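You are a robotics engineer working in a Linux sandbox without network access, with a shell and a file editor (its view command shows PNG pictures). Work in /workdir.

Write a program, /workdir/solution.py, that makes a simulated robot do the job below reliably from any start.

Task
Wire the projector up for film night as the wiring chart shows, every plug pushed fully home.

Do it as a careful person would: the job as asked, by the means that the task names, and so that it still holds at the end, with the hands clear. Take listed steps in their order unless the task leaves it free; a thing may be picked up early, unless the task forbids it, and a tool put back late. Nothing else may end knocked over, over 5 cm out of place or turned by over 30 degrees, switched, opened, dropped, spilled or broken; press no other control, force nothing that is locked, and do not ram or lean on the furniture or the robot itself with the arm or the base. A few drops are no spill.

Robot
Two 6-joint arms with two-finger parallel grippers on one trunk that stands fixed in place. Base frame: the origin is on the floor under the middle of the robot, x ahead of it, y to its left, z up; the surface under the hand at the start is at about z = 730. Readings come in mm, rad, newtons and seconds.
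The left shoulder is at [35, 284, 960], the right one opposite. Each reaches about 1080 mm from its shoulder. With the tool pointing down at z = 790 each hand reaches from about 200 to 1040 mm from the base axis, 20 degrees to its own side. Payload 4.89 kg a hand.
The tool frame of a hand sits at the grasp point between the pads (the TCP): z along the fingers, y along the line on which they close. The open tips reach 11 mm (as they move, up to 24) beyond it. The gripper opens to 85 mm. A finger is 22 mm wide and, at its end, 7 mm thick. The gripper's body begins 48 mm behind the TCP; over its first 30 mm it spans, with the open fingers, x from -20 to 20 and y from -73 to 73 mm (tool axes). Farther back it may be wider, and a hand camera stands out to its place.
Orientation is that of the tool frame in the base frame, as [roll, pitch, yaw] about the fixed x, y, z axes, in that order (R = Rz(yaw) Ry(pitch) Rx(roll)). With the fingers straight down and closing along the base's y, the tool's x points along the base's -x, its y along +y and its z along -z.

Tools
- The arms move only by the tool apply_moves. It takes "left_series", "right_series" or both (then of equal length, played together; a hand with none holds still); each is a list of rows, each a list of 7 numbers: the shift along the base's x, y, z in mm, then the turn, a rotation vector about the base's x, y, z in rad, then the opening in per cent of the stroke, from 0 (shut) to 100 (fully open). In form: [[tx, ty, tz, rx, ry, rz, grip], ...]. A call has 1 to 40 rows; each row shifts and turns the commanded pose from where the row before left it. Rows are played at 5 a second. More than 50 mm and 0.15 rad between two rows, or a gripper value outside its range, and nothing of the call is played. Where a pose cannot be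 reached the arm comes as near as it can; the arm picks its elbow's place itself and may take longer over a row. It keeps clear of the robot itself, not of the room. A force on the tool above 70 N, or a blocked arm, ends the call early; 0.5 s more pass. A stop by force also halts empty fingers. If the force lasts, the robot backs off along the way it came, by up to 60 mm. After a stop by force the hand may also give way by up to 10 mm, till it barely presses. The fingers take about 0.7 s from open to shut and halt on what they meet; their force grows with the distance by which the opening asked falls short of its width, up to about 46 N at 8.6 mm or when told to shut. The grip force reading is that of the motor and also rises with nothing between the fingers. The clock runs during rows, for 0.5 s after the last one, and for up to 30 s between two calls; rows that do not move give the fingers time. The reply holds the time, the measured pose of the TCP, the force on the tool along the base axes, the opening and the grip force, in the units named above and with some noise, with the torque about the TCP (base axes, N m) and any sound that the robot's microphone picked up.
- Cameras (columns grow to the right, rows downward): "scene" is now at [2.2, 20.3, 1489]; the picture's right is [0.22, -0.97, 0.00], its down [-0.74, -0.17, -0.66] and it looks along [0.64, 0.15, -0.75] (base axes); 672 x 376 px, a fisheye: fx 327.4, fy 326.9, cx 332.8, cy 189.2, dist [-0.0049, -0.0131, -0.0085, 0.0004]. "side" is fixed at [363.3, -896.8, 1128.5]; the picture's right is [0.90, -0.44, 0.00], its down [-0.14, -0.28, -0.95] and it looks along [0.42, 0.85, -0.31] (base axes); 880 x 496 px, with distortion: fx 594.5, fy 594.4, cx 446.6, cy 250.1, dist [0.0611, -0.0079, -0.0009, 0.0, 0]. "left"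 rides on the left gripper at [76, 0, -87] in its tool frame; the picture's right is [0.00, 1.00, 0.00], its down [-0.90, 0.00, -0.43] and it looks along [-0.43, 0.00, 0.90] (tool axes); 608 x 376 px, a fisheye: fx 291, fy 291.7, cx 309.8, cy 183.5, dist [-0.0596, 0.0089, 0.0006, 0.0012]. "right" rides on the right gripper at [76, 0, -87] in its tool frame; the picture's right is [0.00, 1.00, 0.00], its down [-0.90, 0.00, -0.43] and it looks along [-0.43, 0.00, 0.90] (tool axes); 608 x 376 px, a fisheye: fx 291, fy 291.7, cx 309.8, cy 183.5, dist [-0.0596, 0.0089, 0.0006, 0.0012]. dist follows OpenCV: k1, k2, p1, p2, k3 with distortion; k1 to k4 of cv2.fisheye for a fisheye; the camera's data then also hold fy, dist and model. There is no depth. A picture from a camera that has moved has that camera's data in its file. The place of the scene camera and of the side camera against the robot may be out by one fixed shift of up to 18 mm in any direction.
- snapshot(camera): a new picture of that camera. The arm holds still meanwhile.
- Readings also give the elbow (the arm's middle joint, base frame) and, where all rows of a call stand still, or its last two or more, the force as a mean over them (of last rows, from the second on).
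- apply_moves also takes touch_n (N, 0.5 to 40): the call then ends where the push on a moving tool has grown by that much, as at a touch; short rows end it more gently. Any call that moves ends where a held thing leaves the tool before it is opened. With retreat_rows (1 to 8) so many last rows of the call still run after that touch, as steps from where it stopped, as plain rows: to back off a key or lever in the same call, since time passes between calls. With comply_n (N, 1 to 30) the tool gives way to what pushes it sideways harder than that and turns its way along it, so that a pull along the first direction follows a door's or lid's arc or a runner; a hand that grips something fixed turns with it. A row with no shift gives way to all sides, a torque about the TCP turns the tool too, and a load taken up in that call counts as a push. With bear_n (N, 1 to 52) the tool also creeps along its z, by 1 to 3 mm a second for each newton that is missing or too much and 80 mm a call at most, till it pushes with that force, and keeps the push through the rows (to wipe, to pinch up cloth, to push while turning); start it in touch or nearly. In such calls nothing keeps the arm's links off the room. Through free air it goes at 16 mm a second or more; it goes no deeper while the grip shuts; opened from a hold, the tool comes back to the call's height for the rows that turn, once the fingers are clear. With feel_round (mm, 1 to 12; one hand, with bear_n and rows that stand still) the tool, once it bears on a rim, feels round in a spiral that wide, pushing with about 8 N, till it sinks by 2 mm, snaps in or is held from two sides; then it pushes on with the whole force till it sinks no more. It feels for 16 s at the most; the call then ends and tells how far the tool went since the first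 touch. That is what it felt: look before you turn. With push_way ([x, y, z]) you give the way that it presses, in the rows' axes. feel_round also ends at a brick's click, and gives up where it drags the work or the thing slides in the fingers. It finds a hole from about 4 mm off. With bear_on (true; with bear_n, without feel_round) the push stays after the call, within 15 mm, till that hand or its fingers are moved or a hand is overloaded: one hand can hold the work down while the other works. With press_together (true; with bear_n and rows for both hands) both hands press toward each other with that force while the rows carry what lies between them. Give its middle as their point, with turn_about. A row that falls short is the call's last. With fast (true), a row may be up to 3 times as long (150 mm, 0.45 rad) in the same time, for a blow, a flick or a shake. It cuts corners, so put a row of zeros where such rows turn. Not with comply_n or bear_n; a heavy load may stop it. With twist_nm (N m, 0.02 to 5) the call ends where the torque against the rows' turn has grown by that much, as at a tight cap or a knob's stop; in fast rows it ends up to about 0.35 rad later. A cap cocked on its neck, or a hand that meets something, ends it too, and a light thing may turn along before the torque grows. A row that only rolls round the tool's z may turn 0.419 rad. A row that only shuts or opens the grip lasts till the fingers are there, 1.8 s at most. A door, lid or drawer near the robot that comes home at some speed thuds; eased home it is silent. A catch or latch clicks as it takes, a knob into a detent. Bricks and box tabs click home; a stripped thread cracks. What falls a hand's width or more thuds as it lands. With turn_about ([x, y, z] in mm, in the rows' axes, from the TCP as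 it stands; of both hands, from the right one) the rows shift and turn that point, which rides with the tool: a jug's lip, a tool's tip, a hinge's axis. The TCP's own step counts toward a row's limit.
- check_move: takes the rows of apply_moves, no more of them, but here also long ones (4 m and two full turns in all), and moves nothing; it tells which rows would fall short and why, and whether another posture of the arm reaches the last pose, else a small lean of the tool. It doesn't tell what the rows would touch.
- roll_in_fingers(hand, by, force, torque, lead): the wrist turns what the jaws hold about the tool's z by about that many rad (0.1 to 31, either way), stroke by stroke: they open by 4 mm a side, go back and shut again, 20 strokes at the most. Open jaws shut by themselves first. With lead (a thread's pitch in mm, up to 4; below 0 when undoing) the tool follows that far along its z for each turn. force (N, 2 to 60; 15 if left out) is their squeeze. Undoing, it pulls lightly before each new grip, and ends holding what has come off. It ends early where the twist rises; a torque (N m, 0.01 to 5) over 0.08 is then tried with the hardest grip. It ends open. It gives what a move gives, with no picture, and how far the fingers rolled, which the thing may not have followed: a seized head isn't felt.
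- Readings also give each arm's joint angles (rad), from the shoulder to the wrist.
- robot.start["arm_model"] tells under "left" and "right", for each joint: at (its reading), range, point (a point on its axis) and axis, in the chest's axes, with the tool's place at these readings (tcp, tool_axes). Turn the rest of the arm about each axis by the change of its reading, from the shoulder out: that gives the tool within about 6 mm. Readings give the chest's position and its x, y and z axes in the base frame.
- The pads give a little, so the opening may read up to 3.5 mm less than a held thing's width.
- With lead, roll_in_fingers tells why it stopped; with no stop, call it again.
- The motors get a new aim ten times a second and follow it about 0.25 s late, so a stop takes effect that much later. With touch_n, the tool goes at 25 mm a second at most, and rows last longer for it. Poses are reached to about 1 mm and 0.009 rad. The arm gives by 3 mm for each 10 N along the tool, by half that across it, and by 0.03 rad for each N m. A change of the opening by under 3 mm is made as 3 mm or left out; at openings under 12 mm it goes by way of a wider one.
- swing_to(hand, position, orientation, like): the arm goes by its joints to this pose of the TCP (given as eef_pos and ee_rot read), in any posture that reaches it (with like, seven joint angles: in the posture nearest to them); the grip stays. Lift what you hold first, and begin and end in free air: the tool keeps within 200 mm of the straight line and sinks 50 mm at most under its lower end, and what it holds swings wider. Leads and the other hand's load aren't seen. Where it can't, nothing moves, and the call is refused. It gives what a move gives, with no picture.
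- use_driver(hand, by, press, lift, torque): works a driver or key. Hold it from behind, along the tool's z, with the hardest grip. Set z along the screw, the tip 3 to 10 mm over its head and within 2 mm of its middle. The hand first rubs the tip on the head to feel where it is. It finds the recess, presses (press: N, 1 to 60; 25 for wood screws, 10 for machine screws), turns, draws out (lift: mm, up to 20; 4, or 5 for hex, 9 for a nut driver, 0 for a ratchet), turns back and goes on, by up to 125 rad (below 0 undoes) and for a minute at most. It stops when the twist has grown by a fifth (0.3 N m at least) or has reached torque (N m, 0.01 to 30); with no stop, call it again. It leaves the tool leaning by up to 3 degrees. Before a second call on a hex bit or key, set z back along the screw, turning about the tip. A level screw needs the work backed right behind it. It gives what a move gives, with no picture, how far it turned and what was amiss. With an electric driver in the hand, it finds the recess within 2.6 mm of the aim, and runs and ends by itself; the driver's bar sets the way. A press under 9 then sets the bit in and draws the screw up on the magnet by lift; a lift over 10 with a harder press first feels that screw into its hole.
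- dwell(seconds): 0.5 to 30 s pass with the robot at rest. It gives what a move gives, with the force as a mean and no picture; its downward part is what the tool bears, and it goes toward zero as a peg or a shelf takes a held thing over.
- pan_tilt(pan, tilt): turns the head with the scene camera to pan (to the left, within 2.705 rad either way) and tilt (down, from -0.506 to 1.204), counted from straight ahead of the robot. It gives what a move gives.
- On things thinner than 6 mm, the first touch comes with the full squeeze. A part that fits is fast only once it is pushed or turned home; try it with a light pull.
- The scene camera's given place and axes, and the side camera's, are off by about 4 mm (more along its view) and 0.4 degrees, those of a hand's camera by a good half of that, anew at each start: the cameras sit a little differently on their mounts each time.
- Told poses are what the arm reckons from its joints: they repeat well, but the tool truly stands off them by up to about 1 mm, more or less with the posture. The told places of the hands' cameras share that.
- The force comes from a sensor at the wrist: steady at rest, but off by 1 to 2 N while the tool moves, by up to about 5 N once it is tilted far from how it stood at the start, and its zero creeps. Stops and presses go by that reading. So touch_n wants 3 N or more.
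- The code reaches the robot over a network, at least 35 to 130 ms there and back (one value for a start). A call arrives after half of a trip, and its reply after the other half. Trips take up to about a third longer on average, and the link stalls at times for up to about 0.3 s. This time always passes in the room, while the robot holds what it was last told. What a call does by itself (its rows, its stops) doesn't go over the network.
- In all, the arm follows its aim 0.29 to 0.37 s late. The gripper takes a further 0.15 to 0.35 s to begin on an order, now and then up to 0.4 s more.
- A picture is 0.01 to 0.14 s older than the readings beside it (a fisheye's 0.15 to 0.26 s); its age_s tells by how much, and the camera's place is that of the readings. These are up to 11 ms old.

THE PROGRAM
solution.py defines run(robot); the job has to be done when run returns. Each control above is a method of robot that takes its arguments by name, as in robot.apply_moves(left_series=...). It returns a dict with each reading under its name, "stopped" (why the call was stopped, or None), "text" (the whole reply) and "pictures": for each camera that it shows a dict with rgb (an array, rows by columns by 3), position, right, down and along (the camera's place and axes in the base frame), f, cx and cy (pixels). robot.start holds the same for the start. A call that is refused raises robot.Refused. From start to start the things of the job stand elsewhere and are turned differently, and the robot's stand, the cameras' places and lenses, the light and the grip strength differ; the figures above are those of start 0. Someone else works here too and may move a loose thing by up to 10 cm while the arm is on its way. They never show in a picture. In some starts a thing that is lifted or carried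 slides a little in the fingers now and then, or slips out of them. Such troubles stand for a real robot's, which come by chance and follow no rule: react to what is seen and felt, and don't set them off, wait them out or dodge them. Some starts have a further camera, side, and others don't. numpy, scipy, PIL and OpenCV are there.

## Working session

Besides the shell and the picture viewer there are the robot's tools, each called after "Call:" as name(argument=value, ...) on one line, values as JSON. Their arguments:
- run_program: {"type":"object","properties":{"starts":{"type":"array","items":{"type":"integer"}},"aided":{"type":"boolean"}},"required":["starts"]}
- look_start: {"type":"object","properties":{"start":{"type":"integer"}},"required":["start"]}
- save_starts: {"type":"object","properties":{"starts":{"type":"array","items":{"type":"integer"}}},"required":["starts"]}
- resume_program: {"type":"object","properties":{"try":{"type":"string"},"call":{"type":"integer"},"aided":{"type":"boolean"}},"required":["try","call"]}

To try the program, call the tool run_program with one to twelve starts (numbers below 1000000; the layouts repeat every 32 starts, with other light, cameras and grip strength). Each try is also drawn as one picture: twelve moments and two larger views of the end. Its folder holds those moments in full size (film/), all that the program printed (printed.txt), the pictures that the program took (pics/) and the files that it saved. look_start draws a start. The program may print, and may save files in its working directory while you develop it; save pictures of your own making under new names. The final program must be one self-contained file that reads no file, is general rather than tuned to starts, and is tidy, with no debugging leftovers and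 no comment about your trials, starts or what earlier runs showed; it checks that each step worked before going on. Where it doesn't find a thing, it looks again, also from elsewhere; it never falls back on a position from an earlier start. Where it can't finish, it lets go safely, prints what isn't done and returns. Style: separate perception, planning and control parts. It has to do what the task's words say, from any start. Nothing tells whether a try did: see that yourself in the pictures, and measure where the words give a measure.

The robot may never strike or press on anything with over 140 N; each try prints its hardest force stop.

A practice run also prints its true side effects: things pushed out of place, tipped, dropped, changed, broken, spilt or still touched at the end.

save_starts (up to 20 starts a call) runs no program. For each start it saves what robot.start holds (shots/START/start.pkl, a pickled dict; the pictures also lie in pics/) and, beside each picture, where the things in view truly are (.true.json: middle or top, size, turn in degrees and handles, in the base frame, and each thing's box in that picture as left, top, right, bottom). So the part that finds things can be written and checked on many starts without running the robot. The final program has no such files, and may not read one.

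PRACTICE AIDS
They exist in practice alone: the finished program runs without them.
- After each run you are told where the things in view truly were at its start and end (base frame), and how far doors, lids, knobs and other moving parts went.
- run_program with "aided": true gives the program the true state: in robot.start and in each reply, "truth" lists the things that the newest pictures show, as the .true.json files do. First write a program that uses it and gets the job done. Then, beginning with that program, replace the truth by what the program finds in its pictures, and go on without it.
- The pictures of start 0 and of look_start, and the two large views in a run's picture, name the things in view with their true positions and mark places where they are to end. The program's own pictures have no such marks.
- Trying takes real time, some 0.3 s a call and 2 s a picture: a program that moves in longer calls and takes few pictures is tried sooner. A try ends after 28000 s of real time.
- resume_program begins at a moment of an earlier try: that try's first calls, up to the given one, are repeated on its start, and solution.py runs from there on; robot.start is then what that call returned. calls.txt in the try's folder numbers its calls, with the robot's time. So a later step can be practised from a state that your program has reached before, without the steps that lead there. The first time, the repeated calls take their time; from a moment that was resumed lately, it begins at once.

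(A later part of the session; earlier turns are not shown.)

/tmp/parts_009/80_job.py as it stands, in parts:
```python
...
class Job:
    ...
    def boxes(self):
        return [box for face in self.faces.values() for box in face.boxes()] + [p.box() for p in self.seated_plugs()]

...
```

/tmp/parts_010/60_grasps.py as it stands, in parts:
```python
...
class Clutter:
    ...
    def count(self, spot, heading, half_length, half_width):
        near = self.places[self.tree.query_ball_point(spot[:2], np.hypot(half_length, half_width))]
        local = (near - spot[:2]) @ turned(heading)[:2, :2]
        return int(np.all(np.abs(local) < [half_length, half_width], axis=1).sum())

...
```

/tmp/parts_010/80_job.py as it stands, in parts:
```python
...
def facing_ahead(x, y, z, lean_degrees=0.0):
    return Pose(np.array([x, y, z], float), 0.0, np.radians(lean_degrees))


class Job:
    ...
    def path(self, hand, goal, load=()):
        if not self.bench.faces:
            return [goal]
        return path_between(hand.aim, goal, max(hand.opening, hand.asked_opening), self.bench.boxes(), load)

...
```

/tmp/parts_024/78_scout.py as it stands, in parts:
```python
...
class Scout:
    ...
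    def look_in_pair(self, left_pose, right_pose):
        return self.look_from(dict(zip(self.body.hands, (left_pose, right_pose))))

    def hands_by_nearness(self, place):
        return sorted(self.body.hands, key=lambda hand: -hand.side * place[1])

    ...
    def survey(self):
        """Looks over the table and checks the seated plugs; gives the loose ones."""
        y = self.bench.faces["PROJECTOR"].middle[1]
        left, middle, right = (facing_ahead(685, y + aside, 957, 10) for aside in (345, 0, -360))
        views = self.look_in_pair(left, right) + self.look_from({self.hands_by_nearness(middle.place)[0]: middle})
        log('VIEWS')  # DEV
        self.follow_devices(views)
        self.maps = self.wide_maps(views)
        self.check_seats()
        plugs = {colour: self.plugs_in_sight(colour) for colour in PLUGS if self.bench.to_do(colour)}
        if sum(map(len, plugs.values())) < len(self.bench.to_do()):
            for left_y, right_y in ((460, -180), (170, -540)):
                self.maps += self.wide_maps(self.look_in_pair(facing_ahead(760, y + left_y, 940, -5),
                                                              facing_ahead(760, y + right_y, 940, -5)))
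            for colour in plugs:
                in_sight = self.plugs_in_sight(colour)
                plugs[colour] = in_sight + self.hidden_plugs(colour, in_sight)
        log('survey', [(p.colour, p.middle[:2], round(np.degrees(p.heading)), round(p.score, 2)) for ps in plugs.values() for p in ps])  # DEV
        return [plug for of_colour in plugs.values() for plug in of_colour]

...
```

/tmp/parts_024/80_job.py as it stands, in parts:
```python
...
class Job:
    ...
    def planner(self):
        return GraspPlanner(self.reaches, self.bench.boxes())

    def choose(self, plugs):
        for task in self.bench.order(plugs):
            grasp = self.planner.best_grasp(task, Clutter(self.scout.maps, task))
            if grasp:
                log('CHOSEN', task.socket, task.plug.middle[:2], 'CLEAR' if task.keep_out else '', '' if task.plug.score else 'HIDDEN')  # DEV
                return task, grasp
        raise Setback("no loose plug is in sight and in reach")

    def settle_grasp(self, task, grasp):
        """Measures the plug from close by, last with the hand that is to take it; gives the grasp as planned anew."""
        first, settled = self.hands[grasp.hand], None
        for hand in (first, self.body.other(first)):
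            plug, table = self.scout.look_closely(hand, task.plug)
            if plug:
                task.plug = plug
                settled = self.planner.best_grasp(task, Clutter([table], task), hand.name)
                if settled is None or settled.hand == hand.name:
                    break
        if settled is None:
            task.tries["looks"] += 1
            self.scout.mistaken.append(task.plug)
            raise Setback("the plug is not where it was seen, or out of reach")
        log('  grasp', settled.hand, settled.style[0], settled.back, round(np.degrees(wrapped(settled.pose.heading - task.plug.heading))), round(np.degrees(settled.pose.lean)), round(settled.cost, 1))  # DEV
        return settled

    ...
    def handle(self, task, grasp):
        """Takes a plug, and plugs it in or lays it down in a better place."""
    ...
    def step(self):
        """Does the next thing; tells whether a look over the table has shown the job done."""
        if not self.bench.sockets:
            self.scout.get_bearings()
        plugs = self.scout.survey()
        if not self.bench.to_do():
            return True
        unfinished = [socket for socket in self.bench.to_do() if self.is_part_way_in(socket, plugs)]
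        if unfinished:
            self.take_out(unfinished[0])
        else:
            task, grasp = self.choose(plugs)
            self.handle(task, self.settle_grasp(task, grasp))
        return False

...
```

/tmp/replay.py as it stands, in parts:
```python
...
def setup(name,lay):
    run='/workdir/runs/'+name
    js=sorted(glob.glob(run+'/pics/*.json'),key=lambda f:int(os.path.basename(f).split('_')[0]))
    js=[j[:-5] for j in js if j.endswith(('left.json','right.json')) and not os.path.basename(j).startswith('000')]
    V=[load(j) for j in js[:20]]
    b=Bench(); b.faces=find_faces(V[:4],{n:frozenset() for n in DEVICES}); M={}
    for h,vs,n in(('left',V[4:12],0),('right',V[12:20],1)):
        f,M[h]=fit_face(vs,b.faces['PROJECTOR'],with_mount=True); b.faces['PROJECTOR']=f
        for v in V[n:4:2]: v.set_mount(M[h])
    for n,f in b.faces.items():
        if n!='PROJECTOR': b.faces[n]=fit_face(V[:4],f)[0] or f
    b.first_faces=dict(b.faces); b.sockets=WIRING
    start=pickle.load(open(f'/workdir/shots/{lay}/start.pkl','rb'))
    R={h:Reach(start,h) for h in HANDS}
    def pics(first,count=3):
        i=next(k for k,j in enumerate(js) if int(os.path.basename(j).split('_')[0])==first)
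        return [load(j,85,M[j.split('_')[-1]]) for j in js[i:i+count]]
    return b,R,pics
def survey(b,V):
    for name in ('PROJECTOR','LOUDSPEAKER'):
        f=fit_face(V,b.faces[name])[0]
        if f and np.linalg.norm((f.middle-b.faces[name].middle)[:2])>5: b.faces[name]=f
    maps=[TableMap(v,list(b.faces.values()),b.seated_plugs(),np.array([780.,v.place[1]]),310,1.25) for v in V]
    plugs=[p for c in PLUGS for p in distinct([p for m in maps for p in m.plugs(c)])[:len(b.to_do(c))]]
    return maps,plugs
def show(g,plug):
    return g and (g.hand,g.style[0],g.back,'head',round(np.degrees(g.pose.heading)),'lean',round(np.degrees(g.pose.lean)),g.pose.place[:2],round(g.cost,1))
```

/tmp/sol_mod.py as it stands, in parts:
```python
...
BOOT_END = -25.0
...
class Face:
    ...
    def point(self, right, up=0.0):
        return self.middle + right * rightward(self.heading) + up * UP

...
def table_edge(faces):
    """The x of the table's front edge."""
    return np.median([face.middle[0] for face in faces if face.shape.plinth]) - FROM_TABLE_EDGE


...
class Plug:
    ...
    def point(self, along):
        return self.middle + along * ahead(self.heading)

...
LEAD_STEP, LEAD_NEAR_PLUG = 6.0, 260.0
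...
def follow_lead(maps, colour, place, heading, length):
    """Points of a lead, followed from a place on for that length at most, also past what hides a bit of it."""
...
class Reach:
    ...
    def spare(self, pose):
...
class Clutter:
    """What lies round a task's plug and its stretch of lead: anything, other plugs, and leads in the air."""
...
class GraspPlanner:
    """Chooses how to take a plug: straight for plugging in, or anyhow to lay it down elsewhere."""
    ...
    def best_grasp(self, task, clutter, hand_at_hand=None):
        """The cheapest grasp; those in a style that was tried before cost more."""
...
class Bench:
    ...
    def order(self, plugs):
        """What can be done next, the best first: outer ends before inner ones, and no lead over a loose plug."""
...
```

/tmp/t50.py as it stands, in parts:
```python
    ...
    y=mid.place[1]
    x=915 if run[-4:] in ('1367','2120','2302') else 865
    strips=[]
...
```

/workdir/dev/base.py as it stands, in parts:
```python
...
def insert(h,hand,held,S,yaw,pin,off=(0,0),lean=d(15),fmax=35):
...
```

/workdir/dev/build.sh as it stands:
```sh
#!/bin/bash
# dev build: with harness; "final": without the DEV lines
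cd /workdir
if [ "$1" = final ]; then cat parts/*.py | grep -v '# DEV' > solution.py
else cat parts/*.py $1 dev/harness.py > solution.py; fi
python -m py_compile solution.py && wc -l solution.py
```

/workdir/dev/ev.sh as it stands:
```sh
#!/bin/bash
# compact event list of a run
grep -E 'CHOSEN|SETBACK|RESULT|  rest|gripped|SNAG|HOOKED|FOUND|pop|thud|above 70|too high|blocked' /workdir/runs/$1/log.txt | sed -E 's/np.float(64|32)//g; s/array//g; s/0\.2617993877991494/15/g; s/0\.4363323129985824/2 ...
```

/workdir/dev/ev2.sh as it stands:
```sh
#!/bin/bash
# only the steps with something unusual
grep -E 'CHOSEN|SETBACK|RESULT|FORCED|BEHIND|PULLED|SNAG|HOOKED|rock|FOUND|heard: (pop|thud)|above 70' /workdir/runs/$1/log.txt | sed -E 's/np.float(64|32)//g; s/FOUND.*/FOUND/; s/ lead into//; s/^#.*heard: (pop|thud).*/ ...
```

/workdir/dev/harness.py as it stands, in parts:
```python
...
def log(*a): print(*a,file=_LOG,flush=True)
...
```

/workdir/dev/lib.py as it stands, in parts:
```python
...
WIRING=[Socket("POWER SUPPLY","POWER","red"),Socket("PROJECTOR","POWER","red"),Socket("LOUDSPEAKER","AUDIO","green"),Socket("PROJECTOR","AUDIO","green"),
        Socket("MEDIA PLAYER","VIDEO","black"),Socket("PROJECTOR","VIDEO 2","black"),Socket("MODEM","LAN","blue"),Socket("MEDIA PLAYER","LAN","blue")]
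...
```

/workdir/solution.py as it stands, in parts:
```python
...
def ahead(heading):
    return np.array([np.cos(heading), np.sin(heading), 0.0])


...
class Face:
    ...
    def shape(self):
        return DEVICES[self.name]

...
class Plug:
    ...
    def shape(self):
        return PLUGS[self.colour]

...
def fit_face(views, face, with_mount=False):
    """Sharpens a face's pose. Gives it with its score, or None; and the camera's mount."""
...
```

View /workdir/view/a.png

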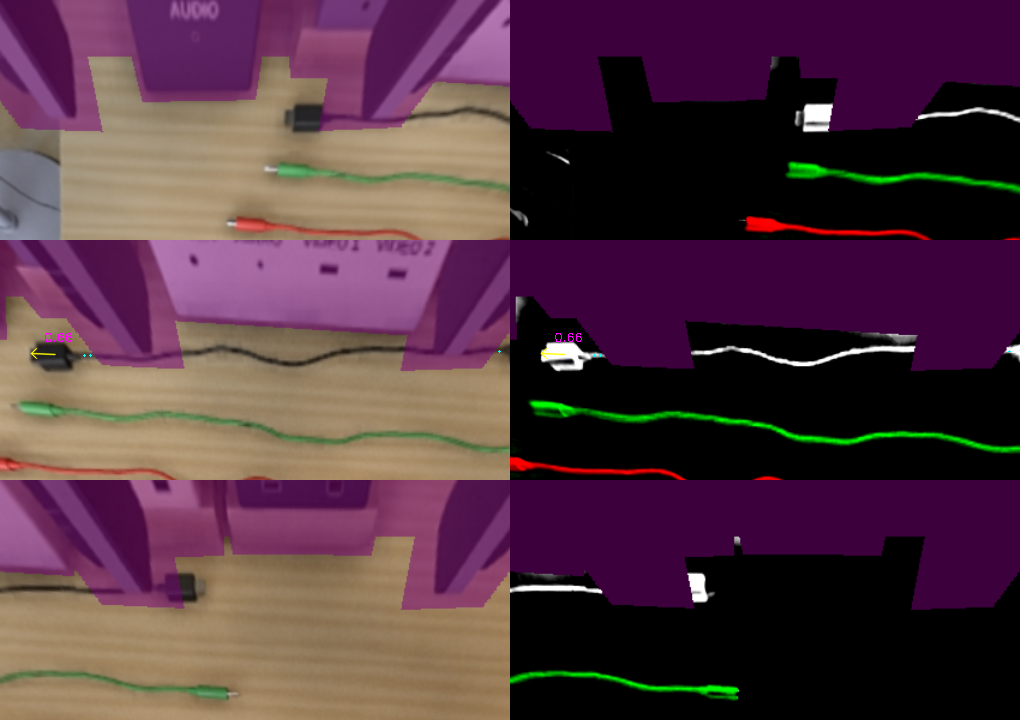

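```bash
cd /workdir && python - <<'E'
def sub(f,a,b):
    s=open(f).read(); assert s.count(a)==1,(f,a,s.count(a)); open(f,'w').write(s.replace(a,b))
sub('parts/78_scout.py','''        y = self.bench.faces["PROJECTOR"].middle[1]
        left, middle, right = (facing_ahead(685, y + aside, 957, 10) for aside in (345, 0, -360))
''','''        edge, y = table_edge(self.bench.faces.values()), self.bench.faces["PROJECTOR"].middle[1]
        left, middle, right = (facing_ahead(edge + 95, y + aside, 957, 10) for aside in (345, 0, -360))
''')
sub('parts/78_scout.py','''self.look_in_pair(facing_ahead(760, y + left_y, 940, -5),
                                                              facing_ahead(760, y + right_y, 940, -5)))''','''self.look_in_pair(facing_ahead(edge + 170, y + left_y, 940, -5),
                                                              facing_ahead(edge + 170, y + right_y, 940, -5)))''')
sub('parts/80_job.py','''    def choose(self, plugs):
        for task in self.bench.order(plugs):
            grasp = self.planner.best_grasp(task, Clutter(self.scout.maps, task))
            if grasp:
''','''    def choose(self, plugs):
        """The first task that has a grasp or may show one from close by, and the hand to look at it."""
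        for task in self.bench.order(plugs):
            grasp = self.planner.best_grasp(task, Clutter(self.scout.maps, task))
            if grasp or task.tries["looks"] < 2:
''')
sub('parts/80_job.py','''                return task, grasp
''','''                if not grasp: log('  NOGRASP')  # DEV
                return task, self.hands[grasp.hand] if grasp else self.scout.hands_by_nearness(task.plug.middle)[0]
''')
sub('parts/80_job.py','''    def settle_grasp(self, task, grasp):
        """Measures the plug from close by, last with the hand that is to take it; gives the grasp as planned anew."""
        first, settled = self.hands[grasp.hand], None
''','''    def settle_grasp(self, task, first):
        """Measures the plug from close by, last with the hand that is to take it; gives the grasp as planned anew."""
        settled = None
''')
sub('parts/80_job.py','''            task, grasp = self.choose(plugs)
            self.handle(task, self.settle_grasp(task, grasp))''','''            task, hand = self.choose(plugs)
            self.handle(task, self.settle_grasp(task, hand))''')
E
cat > /tmp/t60.py <<'E'
sys=__import__('sys'); sys.path.insert(0,'/tmp')
from replay import *
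b,R,pics=setup('024_start3191',23)
V=pics(52); maps,plugs=survey(b,V)
print('edge',table_edge(b.faces.values()),[round(R[h].spare(facing_ahead(735,y,957,10))) for h,y in(('left',390),('left',0),('right',0),('right',-370))],[round(R[h].spare(facing_ahead(810,y,940,-5))) for h,y in(('left',500),('left',170),('right',-140),('right',-545))])
for v in V: v.clear[:]=True
m2,_=survey(b,V)
P=GraspPlanner(R,b.boxes())
for p in plugs: p.lead=follow_lead(m2,p.colour,p.point(BOOT_END),p.heading+np.pi,LEAD_NEAR_PLUG)
for t in b.order(plugs):
    if t.plug.colour=='black': print(t.socket,len(t.plug.lead),show(P.best_grasp(t,Clutter(maps,t)),t.plug))
E
python /tmp/t60.py; dev/build.sh; grep -n "685\|760\|730" parts/7*.py parts/8*.py
```

```text
edge 638.9579172248868 [252, 132, 132, 251] [115, 80, 71, 109]
black lead into MEDIA PLAYER VIDEO 44 ('left', 'shift', 211.0, 'head', -27, 'lean', 30, array([874.19, -33.09]), np.float64(4.1))
black lead into PROJECTOR VIDEO 2 19 ('left', 'shift', 43.0, 'head', 43, 'lean', 30, array([875.68, 192.41]), np.float64(2.7))
black lead into MEDIA PLAYER VIDEO 44 ('left', 'shift', 211.0, 'head', -27, 'lean', 30, array([874.19, -33.09]), np.float64(4.1))
2046 solution.py
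parts/78_scout.py:31:        for x, stations in ((730, ((280, -150), (80, -370))), (640, ((380, -50), (180, -480))),
```

Call:
run_program(starts=[3191,3144,3225,3326])

```text
start 3191: the program ran to its end; ended at 1156 s after 579 calls; force stops 0; side effects: none; picture: runs/025_start3191/film.png
truly, at the start (base frame, mm): red lead middle [749.0, 95.0, 733.0]; red plug middle [766.0, 299.0, 736.0], turned -5.0 degrees; red plug middle [728.0, -109.0, 736.0], turned 175.0 degrees; green lead middle [802.0, -13.0, 733.0]; green plug middle [822.0, 258.0, 735.0], turned -5.0 degrees; green plug middle [777.0, -284.0, 735.0], turned 175.0 degrees; black lead middle [882.0, -5.0, 733.0]; black plug middle [875.0, 239.0, 736.0], turned 1.0 degrees; black plug middle [885.0, -250.0, 736.0], turned -179.0 degrees; blue lead middle [709.0, -148.0, 733.0]; blue plug middle [713.0, 58.0, 737.0], turned -2.0 degrees; blue plug middle [701.0, -355.0, 737.0], turned 178.0 degrees
truly, at the end (base frame, mm): red lead middle [801.0, 147.0, 758.0]; red plug middle [914.0, 205.0, 781.0], turned -91.0 degrees; red plug middle [901.0, 79.0, 781.0], turned -92.0 degrees; green lead middle [792.0, 191.0, 755.0]; green plug middle [917.0, 354.0, 782.0], turned -90.0 degrees; green plug middle [900.0, 21.0, 782.0], turned -92.0 degrees; black lead middle [790.0, -225.0, 754.0]; black plug middle [893.0, -99.0, 781.0], turned -92.0 degrees; black plug middle [914.0, -347.0, 782.0], turned -90.0 degrees; blue lead middle [815.0, -300.0, 762.0]; blue plug middle [916.0, -199.0, 782.0], turned -90.0 degrees; blue plug middle [915.0, -403.0, 782.0], turned -91.0 degrees
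Looking again, because the plug is not where it was seen, or out of reach.
14 steps
Done: every plug has snapped home, and none has come out again.

start 3144: the program ran to its end; ended at 1095 s after 550 calls; force stops 0; side effects: none; picture: runs/025_start3144/film.png
truly, at the start (base frame, mm): red lead middle [873.0, 195.0, 733.0]; red plug middle [865.0, 400.0, 736.0], turned 2.0 degrees; red plug middle [877.0, -9.0, 736.0], turned -178.0 degrees; green lead middle [789.0, -2.0, 733.0]; green plug middle [830.0, 262.0, 735.0], turned 1.0 degrees; green plug middle [766.0, -269.0, 735.0], turned -174.0 degrees; black lead middle [799.0, -78.0, 734.0]; black plug middle [790.0, 166.0, 736.0], turned 0.0 degrees; black plug middle [804.0, -322.0, 736.0], turned -178.0 degrees; blue lead middle [723.0, -234.0, 733.0]; blue plug middle [686.0, -31.0, 737.0], turned 10.0 degrees; blue plug middle [756.0, -438.0, 737.0], turned -170.0 degrees
truly, at the end (base frame, mm): red lead middle [807.0, 147.0, 755.0]; red plug middle [914.0, 205.0, 782.0], turned 88.0 degrees; red plug middle [906.0, 77.0, 781.0], turned 97.0 degrees; green lead middle [793.0, 171.0, 754.0]; green plug middle [887.0, 350.0, 782.0], turned -92.0 degrees; green plug middle [911.0, 19.0, 782.0], turned -87.0 degrees; black lead middle [801.0, -210.0, 754.0]; black plug middle [913.0, -100.0, 782.0], turned -91.0 degrees; black plug middle [914.0, -348.0, 781.0], turned -88.0 degrees; blue lead middle [815.0, -299.0, 764.0]; blue plug middle [915.0, -199.0, 782.0], turned -90.0 degrees; blue plug middle [916.0, -403.0, 782.0], turned -91.0 degrees
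13 steps
Done: every plug has snapped home, and none has come out again.

start 3225: the program ran to its end; ended at 1094 s after 590 calls; force stops 0; side effects: none; picture: runs/025_start3225/film.png
truly, at the start (base frame, mm): red lead middle [863.0, 173.0, 733.0]; red plug middle [847.0, 377.0, 736.0], turned 4.0 degrees; red plug middle [874.0, -32.0, 736.0], turned -176.0 degrees; green lead middle [840.0, 26.0, 733.0]; green plug middle [804.0, 295.0, 735.0], turned 7.0 degrees; green plug middle [872.0, -244.0, 735.0], turned -173.0 degrees; black lead middle [784.0, -46.0, 733.0]; black plug middle [778.0, 199.0, 736.0], turned 1.0 degrees; black plug middle [787.0, -290.0, 736.0], turned -179.0 degrees; blue lead middle [675.0, -61.0, 733.0]; blue plug middle [676.0, 145.0, 737.0], turned -1.0 degrees; blue plug middle [670.0, -268.0, 737.0], turned 179.0 degrees; loudspeaker middle [953.0, 352.0, 806.0], turned -91.0 degrees
truly, at the end (base frame, mm): red lead middle [811.0, 145.0, 756.0]; red plug middle [914.0, 205.0, 782.0], turned 89.0 degrees; red plug middle [913.0, 86.0, 781.0], turned 87.0 degrees; green lead middle [787.0, 193.0, 754.0]; green plug middle [902.0, 353.0, 782.0], turned -90.0 degrees; green plug middle [910.0, 29.0, 782.0], turned -95.0 degrees; black lead middle [794.0, -218.0, 755.0]; black plug middle [897.0, -91.0, 782.0], turned -96.0 degrees; black plug middle [914.0, -347.0, 781.0], turned -91.0 degrees; blue lead middle [816.0, -300.0, 761.0]; blue plug middle [916.0, -199.0, 782.0], turned -90.0 degrees; blue plug middle [916.0, -403.0, 782.0], turned -91.0 degrees
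12 steps
Done: every plug has snapped home, and none has come out again.

start 3326: the program ran to its end; ended at 1185 s after 591 calls; force stops 0; side effects: none; picture: runs/025_start3326/film.png
truly, at the start (base frame, mm): red lead middle [870.0, 170.0, 733.0]; red plug middle [863.0, 375.0, 736.0], turned 2.0 degrees; red plug middle [874.0, -34.0, 736.0], turned -178.0 degrees; green lead middle [825.0, 95.0, 733.0]; green plug middle [809.0, 366.0, 735.0], turned 3.0 degrees; green plug middle [837.0, -177.0, 735.0], turned -177.0 degrees; black lead middle [890.0, 23.0, 733.0]; black plug middle [896.0, 267.0, 736.0], turned -2.0 degrees; black plug middle [881.0, -222.0, 736.0], turned 178.0 degrees; blue lead middle [752.0, -194.0, 733.0]; blue plug middle [775.0, 12.0, 737.0], turned -7.0 degrees; blue plug middle [725.0, -398.0, 737.0], turned 173.0 degrees
truly, at the end (base frame, mm): red lead middle [796.0, 190.0, 761.0]; red plug middle [913.0, 255.0, 781.0], turned -91.0 degrees; red plug middle [888.0, 116.0, 781.0], turned -81.0 degrees; green lead middle [788.0, 220.0, 754.0]; green plug middle [908.0, 390.0, 782.0], turned -91.0 degrees; green plug middle [899.0, 60.0, 782.0], turned -83.0 degrees; black lead middle [797.0, -177.0, 756.0]; black plug middle [911.0, -58.0, 783.0], turned -87.0 degrees; black plug middle [913.0, -297.0, 781.0], turned -89.0 degrees; blue lead middle [816.0, -250.0, 761.0]; blue plug middle [915.0, -149.0, 782.0], turned -90.0 degrees; blue plug middle [916.0, -353.0, 782.0], turned -91.0 degrees
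15 steps
Done: every plug has snapped home, and none has come out again.
```

```bash
cd /workdir; dev/ev.sh 025_start3191 | cut -c1-130; grep -c NOGRASP runs/025_*/log.txt; for r in runs/025_*; do dev/ev2.sh $(basename $r); done; dev/build.sh final; md5sum solution.py; cp solution.py /tmp/solution_026.py; rm -rf /tmp/parts_026; cp -r parts /tmp/parts_026; grep -nE "DEV\b|log\(|open\(|truth" solution.py; awk 'length>120' solution.py | wc -l; python -c "print([(s,s%32) for s in (4023,4043,4076,4109,4142,4175,4208,4241,4274,4309,4342,4375)])"
```

```text
FOUND 
 black MEDIA PLAYER VIDEO [ 887 -248] SETBACK the plug is not where it was seen or out of reach 
 black MEDIA PLAYER VIDEO [886 74 ] HIDDEN gripped 2.4 rest [774 42 756] 45 
 black MEDIA PLAYER VIDEO [ 889 -245] gripped 2.8 rest [ 795 -116 756] -43 
 black MEDIA PLAYER VIDEO [ 895 -182] gripped 35.6 gripped 35.6 rest [ 847 -224 756] 15 
 red POWER SUPPLY POWER [764 298] gripped 11.6 OK 
 green LOUDSPEAKER AUDIO [821 256] gripped 10.8 OK FOUND 
 blue MEDIA PLAYER LAN [ 701 -352] gripped 15.9 OK 
 black MEDIA PLAYER VIDEO [ 884 -250] gripped 20.8 OK 
 red PROJECTOR POWER [731 -90] gripped 12.0 OK 
 blue MODEM LAN [ 704 -130] gripped 15.9 OK 
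 black PROJECTOR VIDEO 2 [821 29] gripped 20.8 OK 
 green PROJECTOR AUDIO [778 -82] gripped 10.8 rest [756 -39 756] -61 
 green PROJECTOR AUDIO [758 -43] gripped 10.8 OK 
runs/025_start3144/log.txt:0
runs/025_start3191/log.txt:0
runs/025_start3225/log.txt:0
runs/025_start3326/log.txt:0
 black PROJECTOR VIDEO 2 ;r;r;R; OK 35.8;
 black MEDIA PLAYER VIDEO ; ! plug is not where it was seen, or out of ;
 black MEDIA PLAYER VIDEO HIDDEN;
 black PROJECTOR VIDEO 2 ;R; OK 27.3;
1971 solution.py
4502b9aaf9ef4b0eabb5f8d919cc6095  solution.py
0
[(4023, 23), (4043, 11), (4076, 12), (4109, 13), (4142, 14), (4175, 15), (4208, 16), (4241, 17), (4274, 18), (4309, 21), (4342, 22), (4375, 23)]
```

Call:
run_program(starts=[4023,4043,4076,4109,4142,4175,4208,4241,4274,4309,4342,4382])

```text
start 4023: the program ran to its end; ended at 1048 s after 513 calls; force stops 0; side effects: none; picture: runs/026_start4023/film.png
truly, at the start (base frame, mm): red lead middle [749.0, 95.0, 733.0]; red plug middle [766.0, 299.0, 736.0], turned -5.0 degrees; red plug middle [728.0, -109.0, 736.0], turned 175.0 degrees; green lead middle [802.0, -13.0, 733.0]; green plug middle [822.0, 258.0, 735.0], turned -5.0 degrees; green plug middle [777.0, -284.0, 735.0], turned 175.0 degrees; black lead middle [882.0, -5.0, 733.0]; black plug middle [875.0, 239.0, 736.0], turned 1.0 degrees; black plug middle [885.0, -250.0, 736.0], turned -179.0 degrees; blue lead middle [709.0, -148.0, 733.0]; blue plug middle [713.0, 58.0, 737.0], turned -2.0 degrees; blue plug middle [701.0, -355.0, 737.0], turned 178.0 degrees
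truly, at the end (base frame, mm): red lead middle [808.0, 137.0, 758.0]; red plug middle [913.0, 205.0, 781.0], turned -91.0 degrees; red plug middle [915.0, 74.0, 782.0], turned -89.0 degrees; green lead middle [788.0, 181.0, 755.0]; green plug middle [888.0, 353.0, 782.0], turned -90.0 degrees; green plug middle [917.0, 16.0, 782.0], turned -90.0 degrees; black lead middle [799.0, -225.0, 754.0]; black plug middle [914.0, -104.0, 781.0], turned -91.0 degrees; black plug middle [913.0, -347.0, 781.0], turned -91.0 degrees; blue lead middle [816.0, -300.0, 761.0]; blue plug middle [916.0, -199.0, 782.0], turned -90.0 degrees; blue plug middle [915.0, -403.0, 782.0], turned -91.0 degrees
Looking again, because the plug is not where it was seen, or out of reach.
Done: every plug has snapped home, and none has come out again.

start 4043: the program ran to its end; ended at 1095 s after 554 calls; force stops 0; side effects: none; picture: runs/026_start4043/film.png
truly, at the start (base frame, mm): red lead middle [800.0, 218.0, 733.0]; red plug middle [785.0, 423.0, 736.0], turned 4.0 degrees; red plug middle [811.0, 14.0, 736.0], turned -176.0 degrees; green lead middle [773.0, 119.0, 733.0]; green plug middle [727.0, 387.0, 735.0], turned 9.0 degrees; green plug middle [813.0, -150.0, 735.0], turned -173.0 degrees; black lead middle [801.0, -172.0, 733.0]; black plug middle [746.0, 67.0, 736.0], turned 15.0 degrees; black plug middle [836.0, -414.0, 736.0], turned -173.0 degrees; blue lead middle [658.0, -211.0, 733.0]; blue plug middle [648.0, -4.0, 737.0], turned 2.0 degrees; blue plug middle [664.0, -417.0, 737.0], turned -178.0 degrees; loudspeaker middle [918.0, 359.0, 806.0], turned -75.0 degrees
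truly, at the end (base frame, mm): red lead middle [756.0, 149.0, 763.0]; red plug middle [864.0, 205.0, 781.0], turned -92.0 degrees; red plug middle [864.0, 90.0, 781.0], turned 82.0 degrees; green lead middle [724.0, 168.0, 754.0]; green plug middle [829.0, 335.0, 782.0], turned -75.0 degrees; green plug middle [867.0, 32.0, 782.0], turned -90.0 degrees; black lead middle [752.0, -220.0, 755.0]; black plug middle [865.0, -88.0, 782.0], turned -90.0 degrees; black plug middle [863.0, -347.0, 782.0], turned -91.0 degrees; blue lead middle [766.0, -301.0, 761.0]; blue plug middle [865.0, -199.0, 782.0], turned -90.0 degrees; blue plug middle [866.0, -403.0, 782.0], turned -91.0 degrees
Done: every plug has snapped home, and none has come out again.

start 4076: the program ran to its end; ended at 1073 s after 536 calls; force stops 0; side effects: none; picture: runs/026_start4076/film.png
truly, at the start (base frame, mm): red lead middle [778.0, 177.0, 733.0]; red plug middle [746.0, 380.0, 736.0], turned 8.0 degrees; red plug middle [805.0, -26.0, 736.0], turned -173.0 degrees; green lead middle [750.0, 21.0, 733.0]; green plug middle [728.0, 291.0, 735.0], turned 5.0 degrees; green plug middle [771.0, -249.0, 735.0], turned -176.0 degrees; black lead middle [746.0, -94.0, 734.0]; black plug middle [750.0, 129.0, 740.0], turned 31.0 degrees; black plug middle [717.0, -329.0, 736.0], turned 176.0 degrees; blue lead middle [725.0, -242.0, 733.0]; blue plug middle [677.0, -41.0, 737.0], turned 12.0 degrees; blue plug middle [766.0, -444.0, 737.0], turned -171.0 degrees
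truly, at the end (base frame, mm): red lead middle [758.0, 153.0, 764.0]; red plug middle [864.0, 205.0, 782.0], turned -91.0 degrees; red plug middle [864.0, 82.0, 781.0], turned -87.0 degrees; green lead middle [745.0, 180.0, 753.0]; green plug middle [867.0, 332.0, 782.0], turned -90.0 degrees; green plug middle [867.0, 25.0, 782.0], turned -90.0 degrees; black lead middle [751.0, -216.0, 754.0]; black plug middle [865.0, -94.0, 781.0], turned -94.0 degrees; black plug middle [864.0, -347.0, 781.0], turned -90.0 degrees; blue lead middle [766.0, -300.0, 760.0]; blue plug middle [866.0, -199.0, 782.0], turned -90.0 degrees; blue plug middle [865.0, -403.0, 782.0], turned -91.0 degrees
Done: every plug has snapped home, and none has come out again.

start 4109: the program ran to its end; ended at 1211 s after 574 calls; force stops 0; side effects: none; picture: runs/026_start4109/film.png
truly, at the start (base frame, mm): red lead middle [810.0, 228.0, 733.0]; red plug middle [809.0, 433.0, 736.0], turned 0.0 degrees; red plug middle [807.0, 23.0, 736.0], turned 180.0 degrees; green lead middle [716.0, 27.0, 733.0]; green plug middle [677.0, 291.0, 735.0], turned -157.0 degrees; green plug middle [761.0, -231.0, 735.0], turned 26.0 degrees; black lead middle [797.0, -91.0, 733.0]; black plug middle [740.0, 143.0, 736.0], turned 25.0 degrees; black plug middle [823.0, -333.0, 736.0], turned -171.0 degrees; blue lead middle [678.0, -144.0, 733.0]; blue plug middle [654.0, 61.0, 737.0], turned 6.0 degrees; blue plug middle [699.0, -350.0, 737.0], turned -174.0 degrees
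truly, at the end (base frame, mm): red lead middle [743.0, 138.0, 763.0]; red plug middle [864.0, 205.0, 782.0], turned -91.0 degrees; red plug middle [827.0, 73.0, 781.0], turned 99.0 degrees; green lead middle [737.0, 170.0, 753.0]; green plug middle [853.0, 350.0, 782.0], turned 100.0 degrees; green plug middle [841.0, 16.0, 782.0], turned 101.0 degrees; black lead middle [748.0, -227.0, 754.0]; black plug middle [861.0, -101.0, 783.0], turned -81.0 degrees; black plug middle [864.0, -347.0, 781.0], turned -90.0 degrees; blue lead middle [766.0, -300.0, 762.0]; blue plug middle [866.0, -199.0, 782.0], turned -90.0 degrees; blue plug middle [866.0, -403.0, 782.0], turned -91.0 degrees
Done: every plug has snapped home, and none has come out again.

start 4142: the program ran to its end; ended at 1002 s after 482 calls; force stops 0; side effects: none; picture: runs/026_start4142/film.png
truly, at the start (base frame, mm): red lead middle [783.0, 115.0, 733.0]; red plug middle [747.0, 317.0, 736.0], turned 7.0 degrees; red plug middle [815.0, -88.0, 736.0], turned -172.0 degrees; green lead middle [743.0, 87.0, 733.0]; green plug middle [703.0, 356.0, 735.0], turned 8.0 degrees; green plug middle [781.0, -182.0, 735.0], turned -172.0 degrees; black lead middle [800.0, -121.0, 733.0]; black plug middle [752.0, 119.0, 736.0], turned 13.0 degrees; black plug middle [844.0, -362.0, 736.0], turned -169.0 degrees; blue lead middle [640.0, -85.0, 733.0]; blue plug middle [644.0, 122.0, 737.0], turned -2.0 degrees; blue plug middle [632.0, -291.0, 737.0], turned 178.0 degrees
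truly, at the end (base frame, mm): red lead middle [746.0, 151.0, 760.0]; red plug middle [864.0, 205.0, 782.0], turned -91.0 degrees; red plug middle [840.0, 78.0, 782.0], turned -90.0 degrees; green lead middle [715.0, 189.0, 754.0]; green plug middle [818.0, 354.0, 782.0], turned -97.0 degrees; green plug middle [841.0, 20.0, 782.0], turned -92.0 degrees; black lead middle [736.0, -227.0, 754.0]; black plug middle [835.0, -99.0, 782.0], turned -92.0 degrees; black plug middle [863.0, -347.0, 781.0], turned -91.0 degrees; blue lead middle [766.0, -300.0, 763.0]; blue plug middle [866.0, -199.0, 782.0], turned -90.0 degrees; blue plug middle [866.0, -403.0, 782.0], turned -91.0 degrees
Done: every plug has snapped home, and none has come out again.

start 4175: the program ran to its end; ended at 1113 s after 523 calls; force stops 0; side effects: none; picture: runs/026_start4175/film.png
truly, at the start (base frame, mm): red lead middle [796.0, 55.0, 733.0]; red plug middle [771.0, 258.0, 736.0], turned 6.0 degrees; red plug middle [818.0, -149.0, 736.0], turned -173.0 degrees; green lead middle [754.0, 11.0, 733.0]; green plug middle [705.0, 279.0, 735.0], turned 11.0 degrees; green plug middle [829.0, -248.0, 735.0], turned -154.0 degrees; black lead middle [784.0, -185.0, 733.0]; black plug middle [716.0, 50.0, 736.0], turned 16.0 degrees; black plug middle [848.0, -422.0, 736.0], turned -166.0 degrees; blue lead middle [657.0, -222.0, 733.0]; blue plug middle [647.0, -16.0, 737.0], turned 2.0 degrees; blue plug middle [663.0, -429.0, 737.0], turned -178.0 degrees; loudspeaker middle [919.0, 272.0, 806.0], turned -72.0 degrees
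truly, at the end (base frame, mm): red lead middle [749.0, 49.0, 761.0]; red plug middle [864.0, 105.0, 782.0], turned -91.0 degrees; red plug middle [845.0, -15.0, 782.0], turned -85.0 degrees; green lead middle [720.0, 70.0, 754.0]; green plug middle [831.0, 244.0, 782.0], turned -72.0 degrees; green plug middle [851.0, -72.0, 782.0], turned -86.0 degrees; black lead middle [747.0, -324.0, 755.0]; black plug middle [857.0, -192.0, 782.0], turned -86.0 degrees; black plug middle [864.0, -447.0, 781.0], turned -90.0 degrees; blue lead middle [766.0, -400.0, 762.0]; blue plug middle [866.0, -299.0, 782.0], turned -90.0 degrees; blue plug middle [865.0, -503.0, 782.0], turned -91.0 degrees
Done: every plug has snapped home, and none has come out again.

start 4208: the program ran to its end; ended at 1092 s after 530 calls; force stops 0; side effects: none; picture: runs/026_start4208/film.png
truly, at the start (base frame, mm): red lead middle [823.0, 114.0, 733.0]; red plug middle [804.0, 318.0, 736.0], turned 5.0 degrees; red plug middle [838.0, -90.0, 736.0], turned -175.0 degrees; green lead middle [799.0, -14.0, 733.0]; green plug middle [770.0, 256.0, 735.0], turned 6.0 degrees; green plug middle [820.0, -282.0, 735.0], turned 180.0 degrees; black lead middle [772.0, -200.0, 734.0]; black plug middle [862.0, 26.0, 737.0], turned -26.0 degrees; black plug middle [709.0, -435.0, 736.0], turned 166.0 degrees; blue lead middle [676.0, -127.0, 733.0]; blue plug middle [638.0, 76.0, 737.0], turned 10.0 degrees; blue plug middle [711.0, -331.0, 737.0], turned -170.0 degrees
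truly, at the end (base frame, mm): red lead middle [757.0, 144.0, 760.0]; red plug middle [864.0, 205.0, 782.0], turned -91.0 degrees; red plug middle [864.0, 80.0, 782.0], turned -89.0 degrees; green lead middle [730.0, 170.0, 754.0]; green plug middle [834.0, 340.0, 782.0], turned -82.0 degrees; green plug middle [866.0, 22.0, 782.0], turned -90.0 degrees; black lead middle [751.0, -224.0, 755.0]; black plug middle [865.0, -98.0, 782.0], turned -90.0 degrees; black plug middle [864.0, -347.0, 782.0], turned -90.0 degrees; blue lead middle [766.0, -300.0, 761.0]; blue plug middle [866.0, -199.0, 782.0], turned -90.0 degrees; blue plug middle [865.0, -403.0, 782.0], turned -91.0 degrees
Done: every plug has snapped home, and none has come out again.

start 4241: the program ran to its end; ended at 995 s after 484 calls; force stops 0; side effects: none; picture: runs/026_start4241/film.png
truly, at the start (base frame, mm): red lead middle [830.0, 19.0, 733.0]; red plug middle [813.0, 223.0, 736.0], turned 5.0 degrees; red plug middle [847.0, -185.0, 736.0], turned -176.0 degrees; green lead middle [822.0, -117.0, 734.0]; green plug middle [849.0, 153.0, 735.0], turned -7.0 degrees; green plug middle [786.0, -386.0, 735.0], turned 173.0 degrees; black lead middle [740.0, -128.0, 733.0]; black plug middle [733.0, 116.0, 736.0], turned 1.0 degrees; black plug middle [743.0, -373.0, 736.0], turned -179.0 degrees; blue lead middle [639.0, -256.0, 733.0]; blue plug middle [646.0, -50.0, 737.0], turned -2.0 degrees; blue plug middle [629.0, -463.0, 737.0], turned 178.0 degrees
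truly, at the end (base frame, mm): red lead middle [757.0, 42.0, 760.0]; red plug middle [865.0, 105.0, 782.0], turned -91.0 degrees; red plug middle [864.0, -20.0, 782.0], turned -88.0 degrees; green lead middle [751.0, 77.0, 751.0]; green plug middle [858.0, 257.0, 782.0], turned -80.0 degrees; green plug middle [867.0, -78.0, 782.0], turned -90.0 degrees; black lead middle [751.0, -322.0, 754.0]; black plug middle [865.0, -198.0, 782.0], turned -90.0 degrees; black plug middle [864.0, -447.0, 782.0], turned -90.0 degrees; blue lead middle [766.0, -401.0, 761.0]; blue plug middle [866.0, -299.0, 782.0], turned -90.0 degrees; blue plug middle [866.0, -503.0, 782.0], turned -91.0 degrees
Done: every plug has snapped home, and none has come out again.

start 4274: the program ran to its end; ended at 1091 s after 564 calls; force stops 0; side effects: none; picture: runs/026_start4274/film.png
truly, at the start (base frame, mm): red lead middle [780.0, 72.0, 733.0]; red plug middle [756.0, 275.0, 736.0], turned 7.0 degrees; red plug middle [786.0, -133.0, 736.0], turned 179.0 degrees; green lead middle [653.0, -102.0, 733.0]; green plug middle [672.0, 170.0, 735.0], turned -5.0 degrees; green plug middle [629.0, -372.0, 735.0], turned 175.0 degrees; black lead middle [798.0, -180.0, 733.0]; black plug middle [841.0, 61.0, 736.0], turned -11.0 degrees; black plug middle [751.0, -420.0, 736.0], turned 169.0 degrees; blue lead middle [668.0, -317.0, 733.0]; blue plug middle [670.0, -111.0, 737.0], turned -1.0 degrees; blue plug middle [662.0, -524.0, 737.0], turned 179.0 degrees; loudspeaker middle [909.0, 256.0, 806.0], turned -82.0 degrees
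truly, at the end (base frame, mm): red lead middle [750.0, 43.0, 759.0]; red plug middle [863.0, 105.0, 781.0], turned -91.0 degrees; red plug middle [848.0, -22.0, 782.0], turned -86.0 degrees; green lead middle [716.0, 68.0, 755.0]; green plug middle [816.0, 244.0, 782.0], turned -82.0 degrees; green plug middle [853.0, -79.0, 782.0], turned -88.0 degrees; black lead middle [749.0, -316.0, 753.0]; black plug middle [859.0, -200.0, 781.0], turned -84.0 degrees; black plug middle [864.0, -446.0, 781.0], turned -92.0 degrees; blue lead middle [766.0, -401.0, 761.0]; blue plug middle [866.0, -299.0, 782.0], turned -90.0 degrees; blue plug middle [865.0, -503.0, 782.0], turned -90.0 degrees
Done: every plug has snapped home, and none has come out again.

start 4309: the program ran to its end; ended at 997 s after 486 calls; force stops 0; side effects: none; picture: runs/026_start4309/film.png
truly, at the start (base frame, mm): red lead middle [809.0, -13.0, 733.0]; red plug middle [799.0, 192.0, 736.0], turned 2.0 degrees; red plug middle [815.0, -218.0, 736.0], turned -178.0 degrees; green lead middle [733.0, -174.0, 733.0]; green plug middle [757.0, 97.0, 735.0], turned -7.0 degrees; green plug middle [680.0, -441.0, 735.0], turned 171.0 degrees; black lead middle [704.0, -215.0, 734.0]; black plug middle [656.0, 21.0, 736.0], turned 14.0 degrees; black plug middle [775.0, -446.0, 736.0], turned -160.0 degrees; blue lead middle [731.0, -410.0, 733.0]; blue plug middle [667.0, -215.0, 737.0], turned 14.0 degrees; blue plug middle [791.0, -608.0, 737.0], turned -162.0 degrees; loudspeaker middle [934.0, 193.0, 806.0], turned -76.0 degrees
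truly, at the end (base frame, mm): red lead middle [757.0, -8.0, 760.0]; red plug middle [863.0, 55.0, 782.0], turned -90.0 degrees; red plug middle [864.0, -70.0, 782.0], turned -89.0 degrees; green lead middle [739.0, 10.0, 752.0]; green plug middle [859.0, 175.0, 782.0], turned -76.0 degrees; green plug middle [866.0, -127.0, 782.0], turned -90.0 degrees; black lead middle [750.0, -373.0, 755.0]; black plug middle [864.0, -247.0, 782.0], turned -90.0 degrees; black plug middle [864.0, -497.0, 782.0], turned -90.0 degrees; blue lead middle [767.0, -450.0, 757.0]; blue plug middle [866.0, -349.0, 782.0], turned -90.0 degrees; blue plug middle [865.0, -553.0, 782.0], turned -91.0 degrees
Done: every plug has snapped home, and none has come out again.

start 4342: the program ran to its end; ended at 1214 s after 605 calls; force stops 0; side effects: none; picture: runs/026_start4342/film.png
truly, at the start (base frame, mm): red lead middle [789.0, 13.0, 733.0]; red plug middle [762.0, 216.0, 736.0], turned 7.0 degrees; red plug middle [812.0, -190.0, 736.0], turned -173.0 degrees; green lead middle [725.0, -40.0, 733.0]; green plug middle [717.0, 232.0, 735.0], turned 3.0 degrees; green plug middle [733.0, -311.0, 735.0], turned -179.0 degrees; black lead middle [789.0, -185.0, 733.0]; black plug middle [780.0, 58.0, 738.0], turned -8.0 degrees; black plug middle [828.0, -426.0, 736.0], turned -169.0 degrees; blue lead middle [722.0, -228.0, 734.0]; blue plug middle [738.0, -23.0, 737.0], turned -9.0 degrees; blue plug middle [711.0, -435.0, 737.0], turned 178.0 degrees; loudspeaker middle [953.0, 297.0, 806.0], turned -93.0 degrees
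truly, at the end (base frame, mm): red lead middle [751.0, 96.0, 760.0]; red plug middle [864.0, 155.0, 782.0], turned -91.0 degrees; red plug middle [850.0, 33.0, 782.0], turned -86.0 degrees; green lead middle [743.0, 136.0, 756.0]; green plug middle [865.0, 299.0, 782.0], turned -91.0 degrees; green plug middle [856.0, -24.0, 782.0], turned -87.0 degrees; black lead middle [748.0, -271.0, 754.0]; black plug middle [860.0, -145.0, 781.0], turned -85.0 degrees; black plug middle [864.0, -397.0, 781.0], turned -90.0 degrees; blue lead middle [768.0, -350.0, 757.0]; blue plug middle [866.0, -249.0, 782.0], turned -90.0 degrees; blue plug middle [865.0, -453.0, 782.0], turned -90.0 degrees
Looking again, because the fingers closed on more than the lead.
Done: every plug has snapped home, and none has come out again.

start 4382: the program ran to its end; ended at 1077 s after 527 calls; force stops 0; side effects: none; picture: runs/026_start4382/film.png
truly, at the start (base frame, mm): red lead middle [870.0, 170.0, 733.0]; red plug middle [863.0, 375.0, 736.0], turned 2.0 degrees; red plug middle [874.0, -34.0, 736.0], turned -178.0 degrees; green lead middle [825.0, 95.0, 733.0]; green plug middle [809.0, 366.0, 735.0], turned 3.0 degrees; green plug middle [837.0, -177.0, 735.0], turned -177.0 degrees; black lead middle [890.0, 23.0, 733.0]; black plug middle [896.0, 267.0, 736.0], turned -2.0 degrees; black plug middle [881.0, -222.0, 736.0], turned 178.0 degrees; blue lead middle [752.0, -194.0, 733.0]; blue plug middle [775.0, 12.0, 737.0], turned -7.0 degrees; blue plug middle [725.0, -398.0, 737.0], turned 173.0 degrees
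truly, at the end (base frame, mm): red lead middle [794.0, 197.0, 762.0]; red plug middle [914.0, 255.0, 782.0], turned -91.0 degrees; red plug middle [884.0, 124.0, 782.0], turned -85.0 degrees; green lead middle [785.0, 227.0, 754.0]; green plug middle [917.0, 388.0, 782.0], turned -90.0 degrees; green plug middle [890.0, 66.0, 782.0], turned -87.0 degrees; black lead middle [789.0, -177.0, 754.0]; black plug middle [893.0, -54.0, 782.0], turned -87.0 degrees; black plug middle [914.0, -297.0, 781.0], turned -89.0 degrees; blue lead middle [816.0, -250.0, 761.0]; blue plug middle [916.0, -149.0, 782.0], turned -91.0 degrees; blue plug middle [916.0, -353.0, 782.0], turned -91.0 degrees
Done: every plug has snapped home, and none has come out again.
```

```bash
cd /workdir && sed -i "s/('1367','2120','2302')/('1367','2120','2302','4023','4382')/" /tmp/t50.py && python /tmp/t50.py 026 >/dev/null && md5sum solution.py runs/026_start4382/solution.py && cat runs/026_*/printed.txt | sort | uniq -c && grep -nE "DEV\b|log\(|open\(|truth|pickle|start ?[0-9]" solution.py; grep -nE "^\s*#" solution.py | grep -v "=====" | cut -c1-140; cat > /tmp/t61.py <<'E'
sys=__import__('sys'); sys.path.insert(0,'/tmp')
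from replay import *
for run in sorted(glob.glob('/workdir/runs/026_*')):
    name=os.path.basename(run); b,R,pics=setup(name,int(name[-4:])%32)
    js=sorted(int(os.path.basename(j).split('_')[0]) for j in glob.glob(run+'/pics/*.json') if j.endswith(('left.json','right.json')))
    V=pics(js[-3]); T={n:frozenset(s.label for s in WIRING if s.device==n) for n in ('PROJECTOR','LOUDSPEAKER')}
    out=[]
    for n in T:
        f0=b.faces[n]; c=[fit_face(V,replace(f0,middle=f0.middle+d*ahead(0.),heading=h,taken=T[n]))[0] for d in (0,12,24,36) for h in (f0.heading,0.)]
        f=max(filter(None,c),key=lambda f:f.score,default=None)
        mid=lambda f:f.middle+ahead(f.heading)*f.shape.depth/2
        out.append((n[:4],f and (round(np.linalg.norm((mid(f)-mid(f0))[:2])),round(np.degrees(f.heading-f0.heading)),round(f.score,2))))
    print(name[-4:],out)
E
python /tmp/t61.py
```

```text
4502b9aaf9ef4b0eabb5f8d919cc6095  solution.py
4502b9aaf9ef4b0eabb5f8d919cc6095  runs/026_start4382/solution.py
     12 Done: every plug has snapped home, and none has come out again.
      1 Looking again, because the fingers closed on more than the lead.
      1 Looking again, because the plug is not where it was seen, or out of reach.
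21:# What the things and the robot look like
48:# A seated plug's lead comes down to the table ARCH_LENGTH behind it and turns back at LOOP_DEPTH.
72:# The devices on plinths are fixed to the table, with their fronts FROM_TABLE_EDGE behind its edge.
79:# Bold sans capitals: the advance and the strokes' corners, in hundredths of an em.
112:# Geometry
276:# Perception: pictures
351:# Perception: devices and their sockets
521:# Perception: plugs and leads on the table
691:# Perception: the wiring chart
694:# The chart in pixels of a sheet on which a lead's bar is BAR long.
759:# Planning: where the hands can go
799:# Planning: room for the gripper, grasps and paths
1064:# Planning: the order of the work
1200:# Control
1647:# Looking: takes the cameras to where they see what the job needs to know
1670:    # ---- the devices and the chart
1749:    # ---- the plugs
1822:# The job
4023 [('PROJ', (20, 4, 0.74)), ('LOUD', (5, 0, 0.84))]
4043 [('PROJ', (6, -1, 0.8)), ('LOUD', (3, -1, 0.88))]
4076 [('PROJ', (20, -1, 0.78)), ('LOUD', (29, -5, 0.81))]
4109 [('PROJ', (15, 8, 0.85)), ('LOUD', (10, 1, 0.89))]
4142 [('PROJ', (4, -1, 0.79)), ('LOUD', (3, 0, 0.88))]
4175 [('PROJ', (4, -2, 0.82)), ('LOUD', (3, -1, 0.84))]
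4208 [('PROJ', (1, 0, 0.82)), ('LOUD', (4, -1, 0.84))]
4241 [('PROJ', (1, 0, 0.82)), ('LOUD', (5, -1, 0.9))]
4274 [('PROJ', (25, 3, 0.82)), ('LOUD', (1, 0, 0.84))]
4309 [('PROJ', (1, -1, 0.8)), ('LOUD', (16, 0, 0.85))]
4342 [('PROJ', (17, 2, 0.82)), ('LOUD', (8, 1, 0.88))]
4382 [('PROJ', (0, 0, 0.8)), ('LOUD', (11, 0, 0.82))]
```

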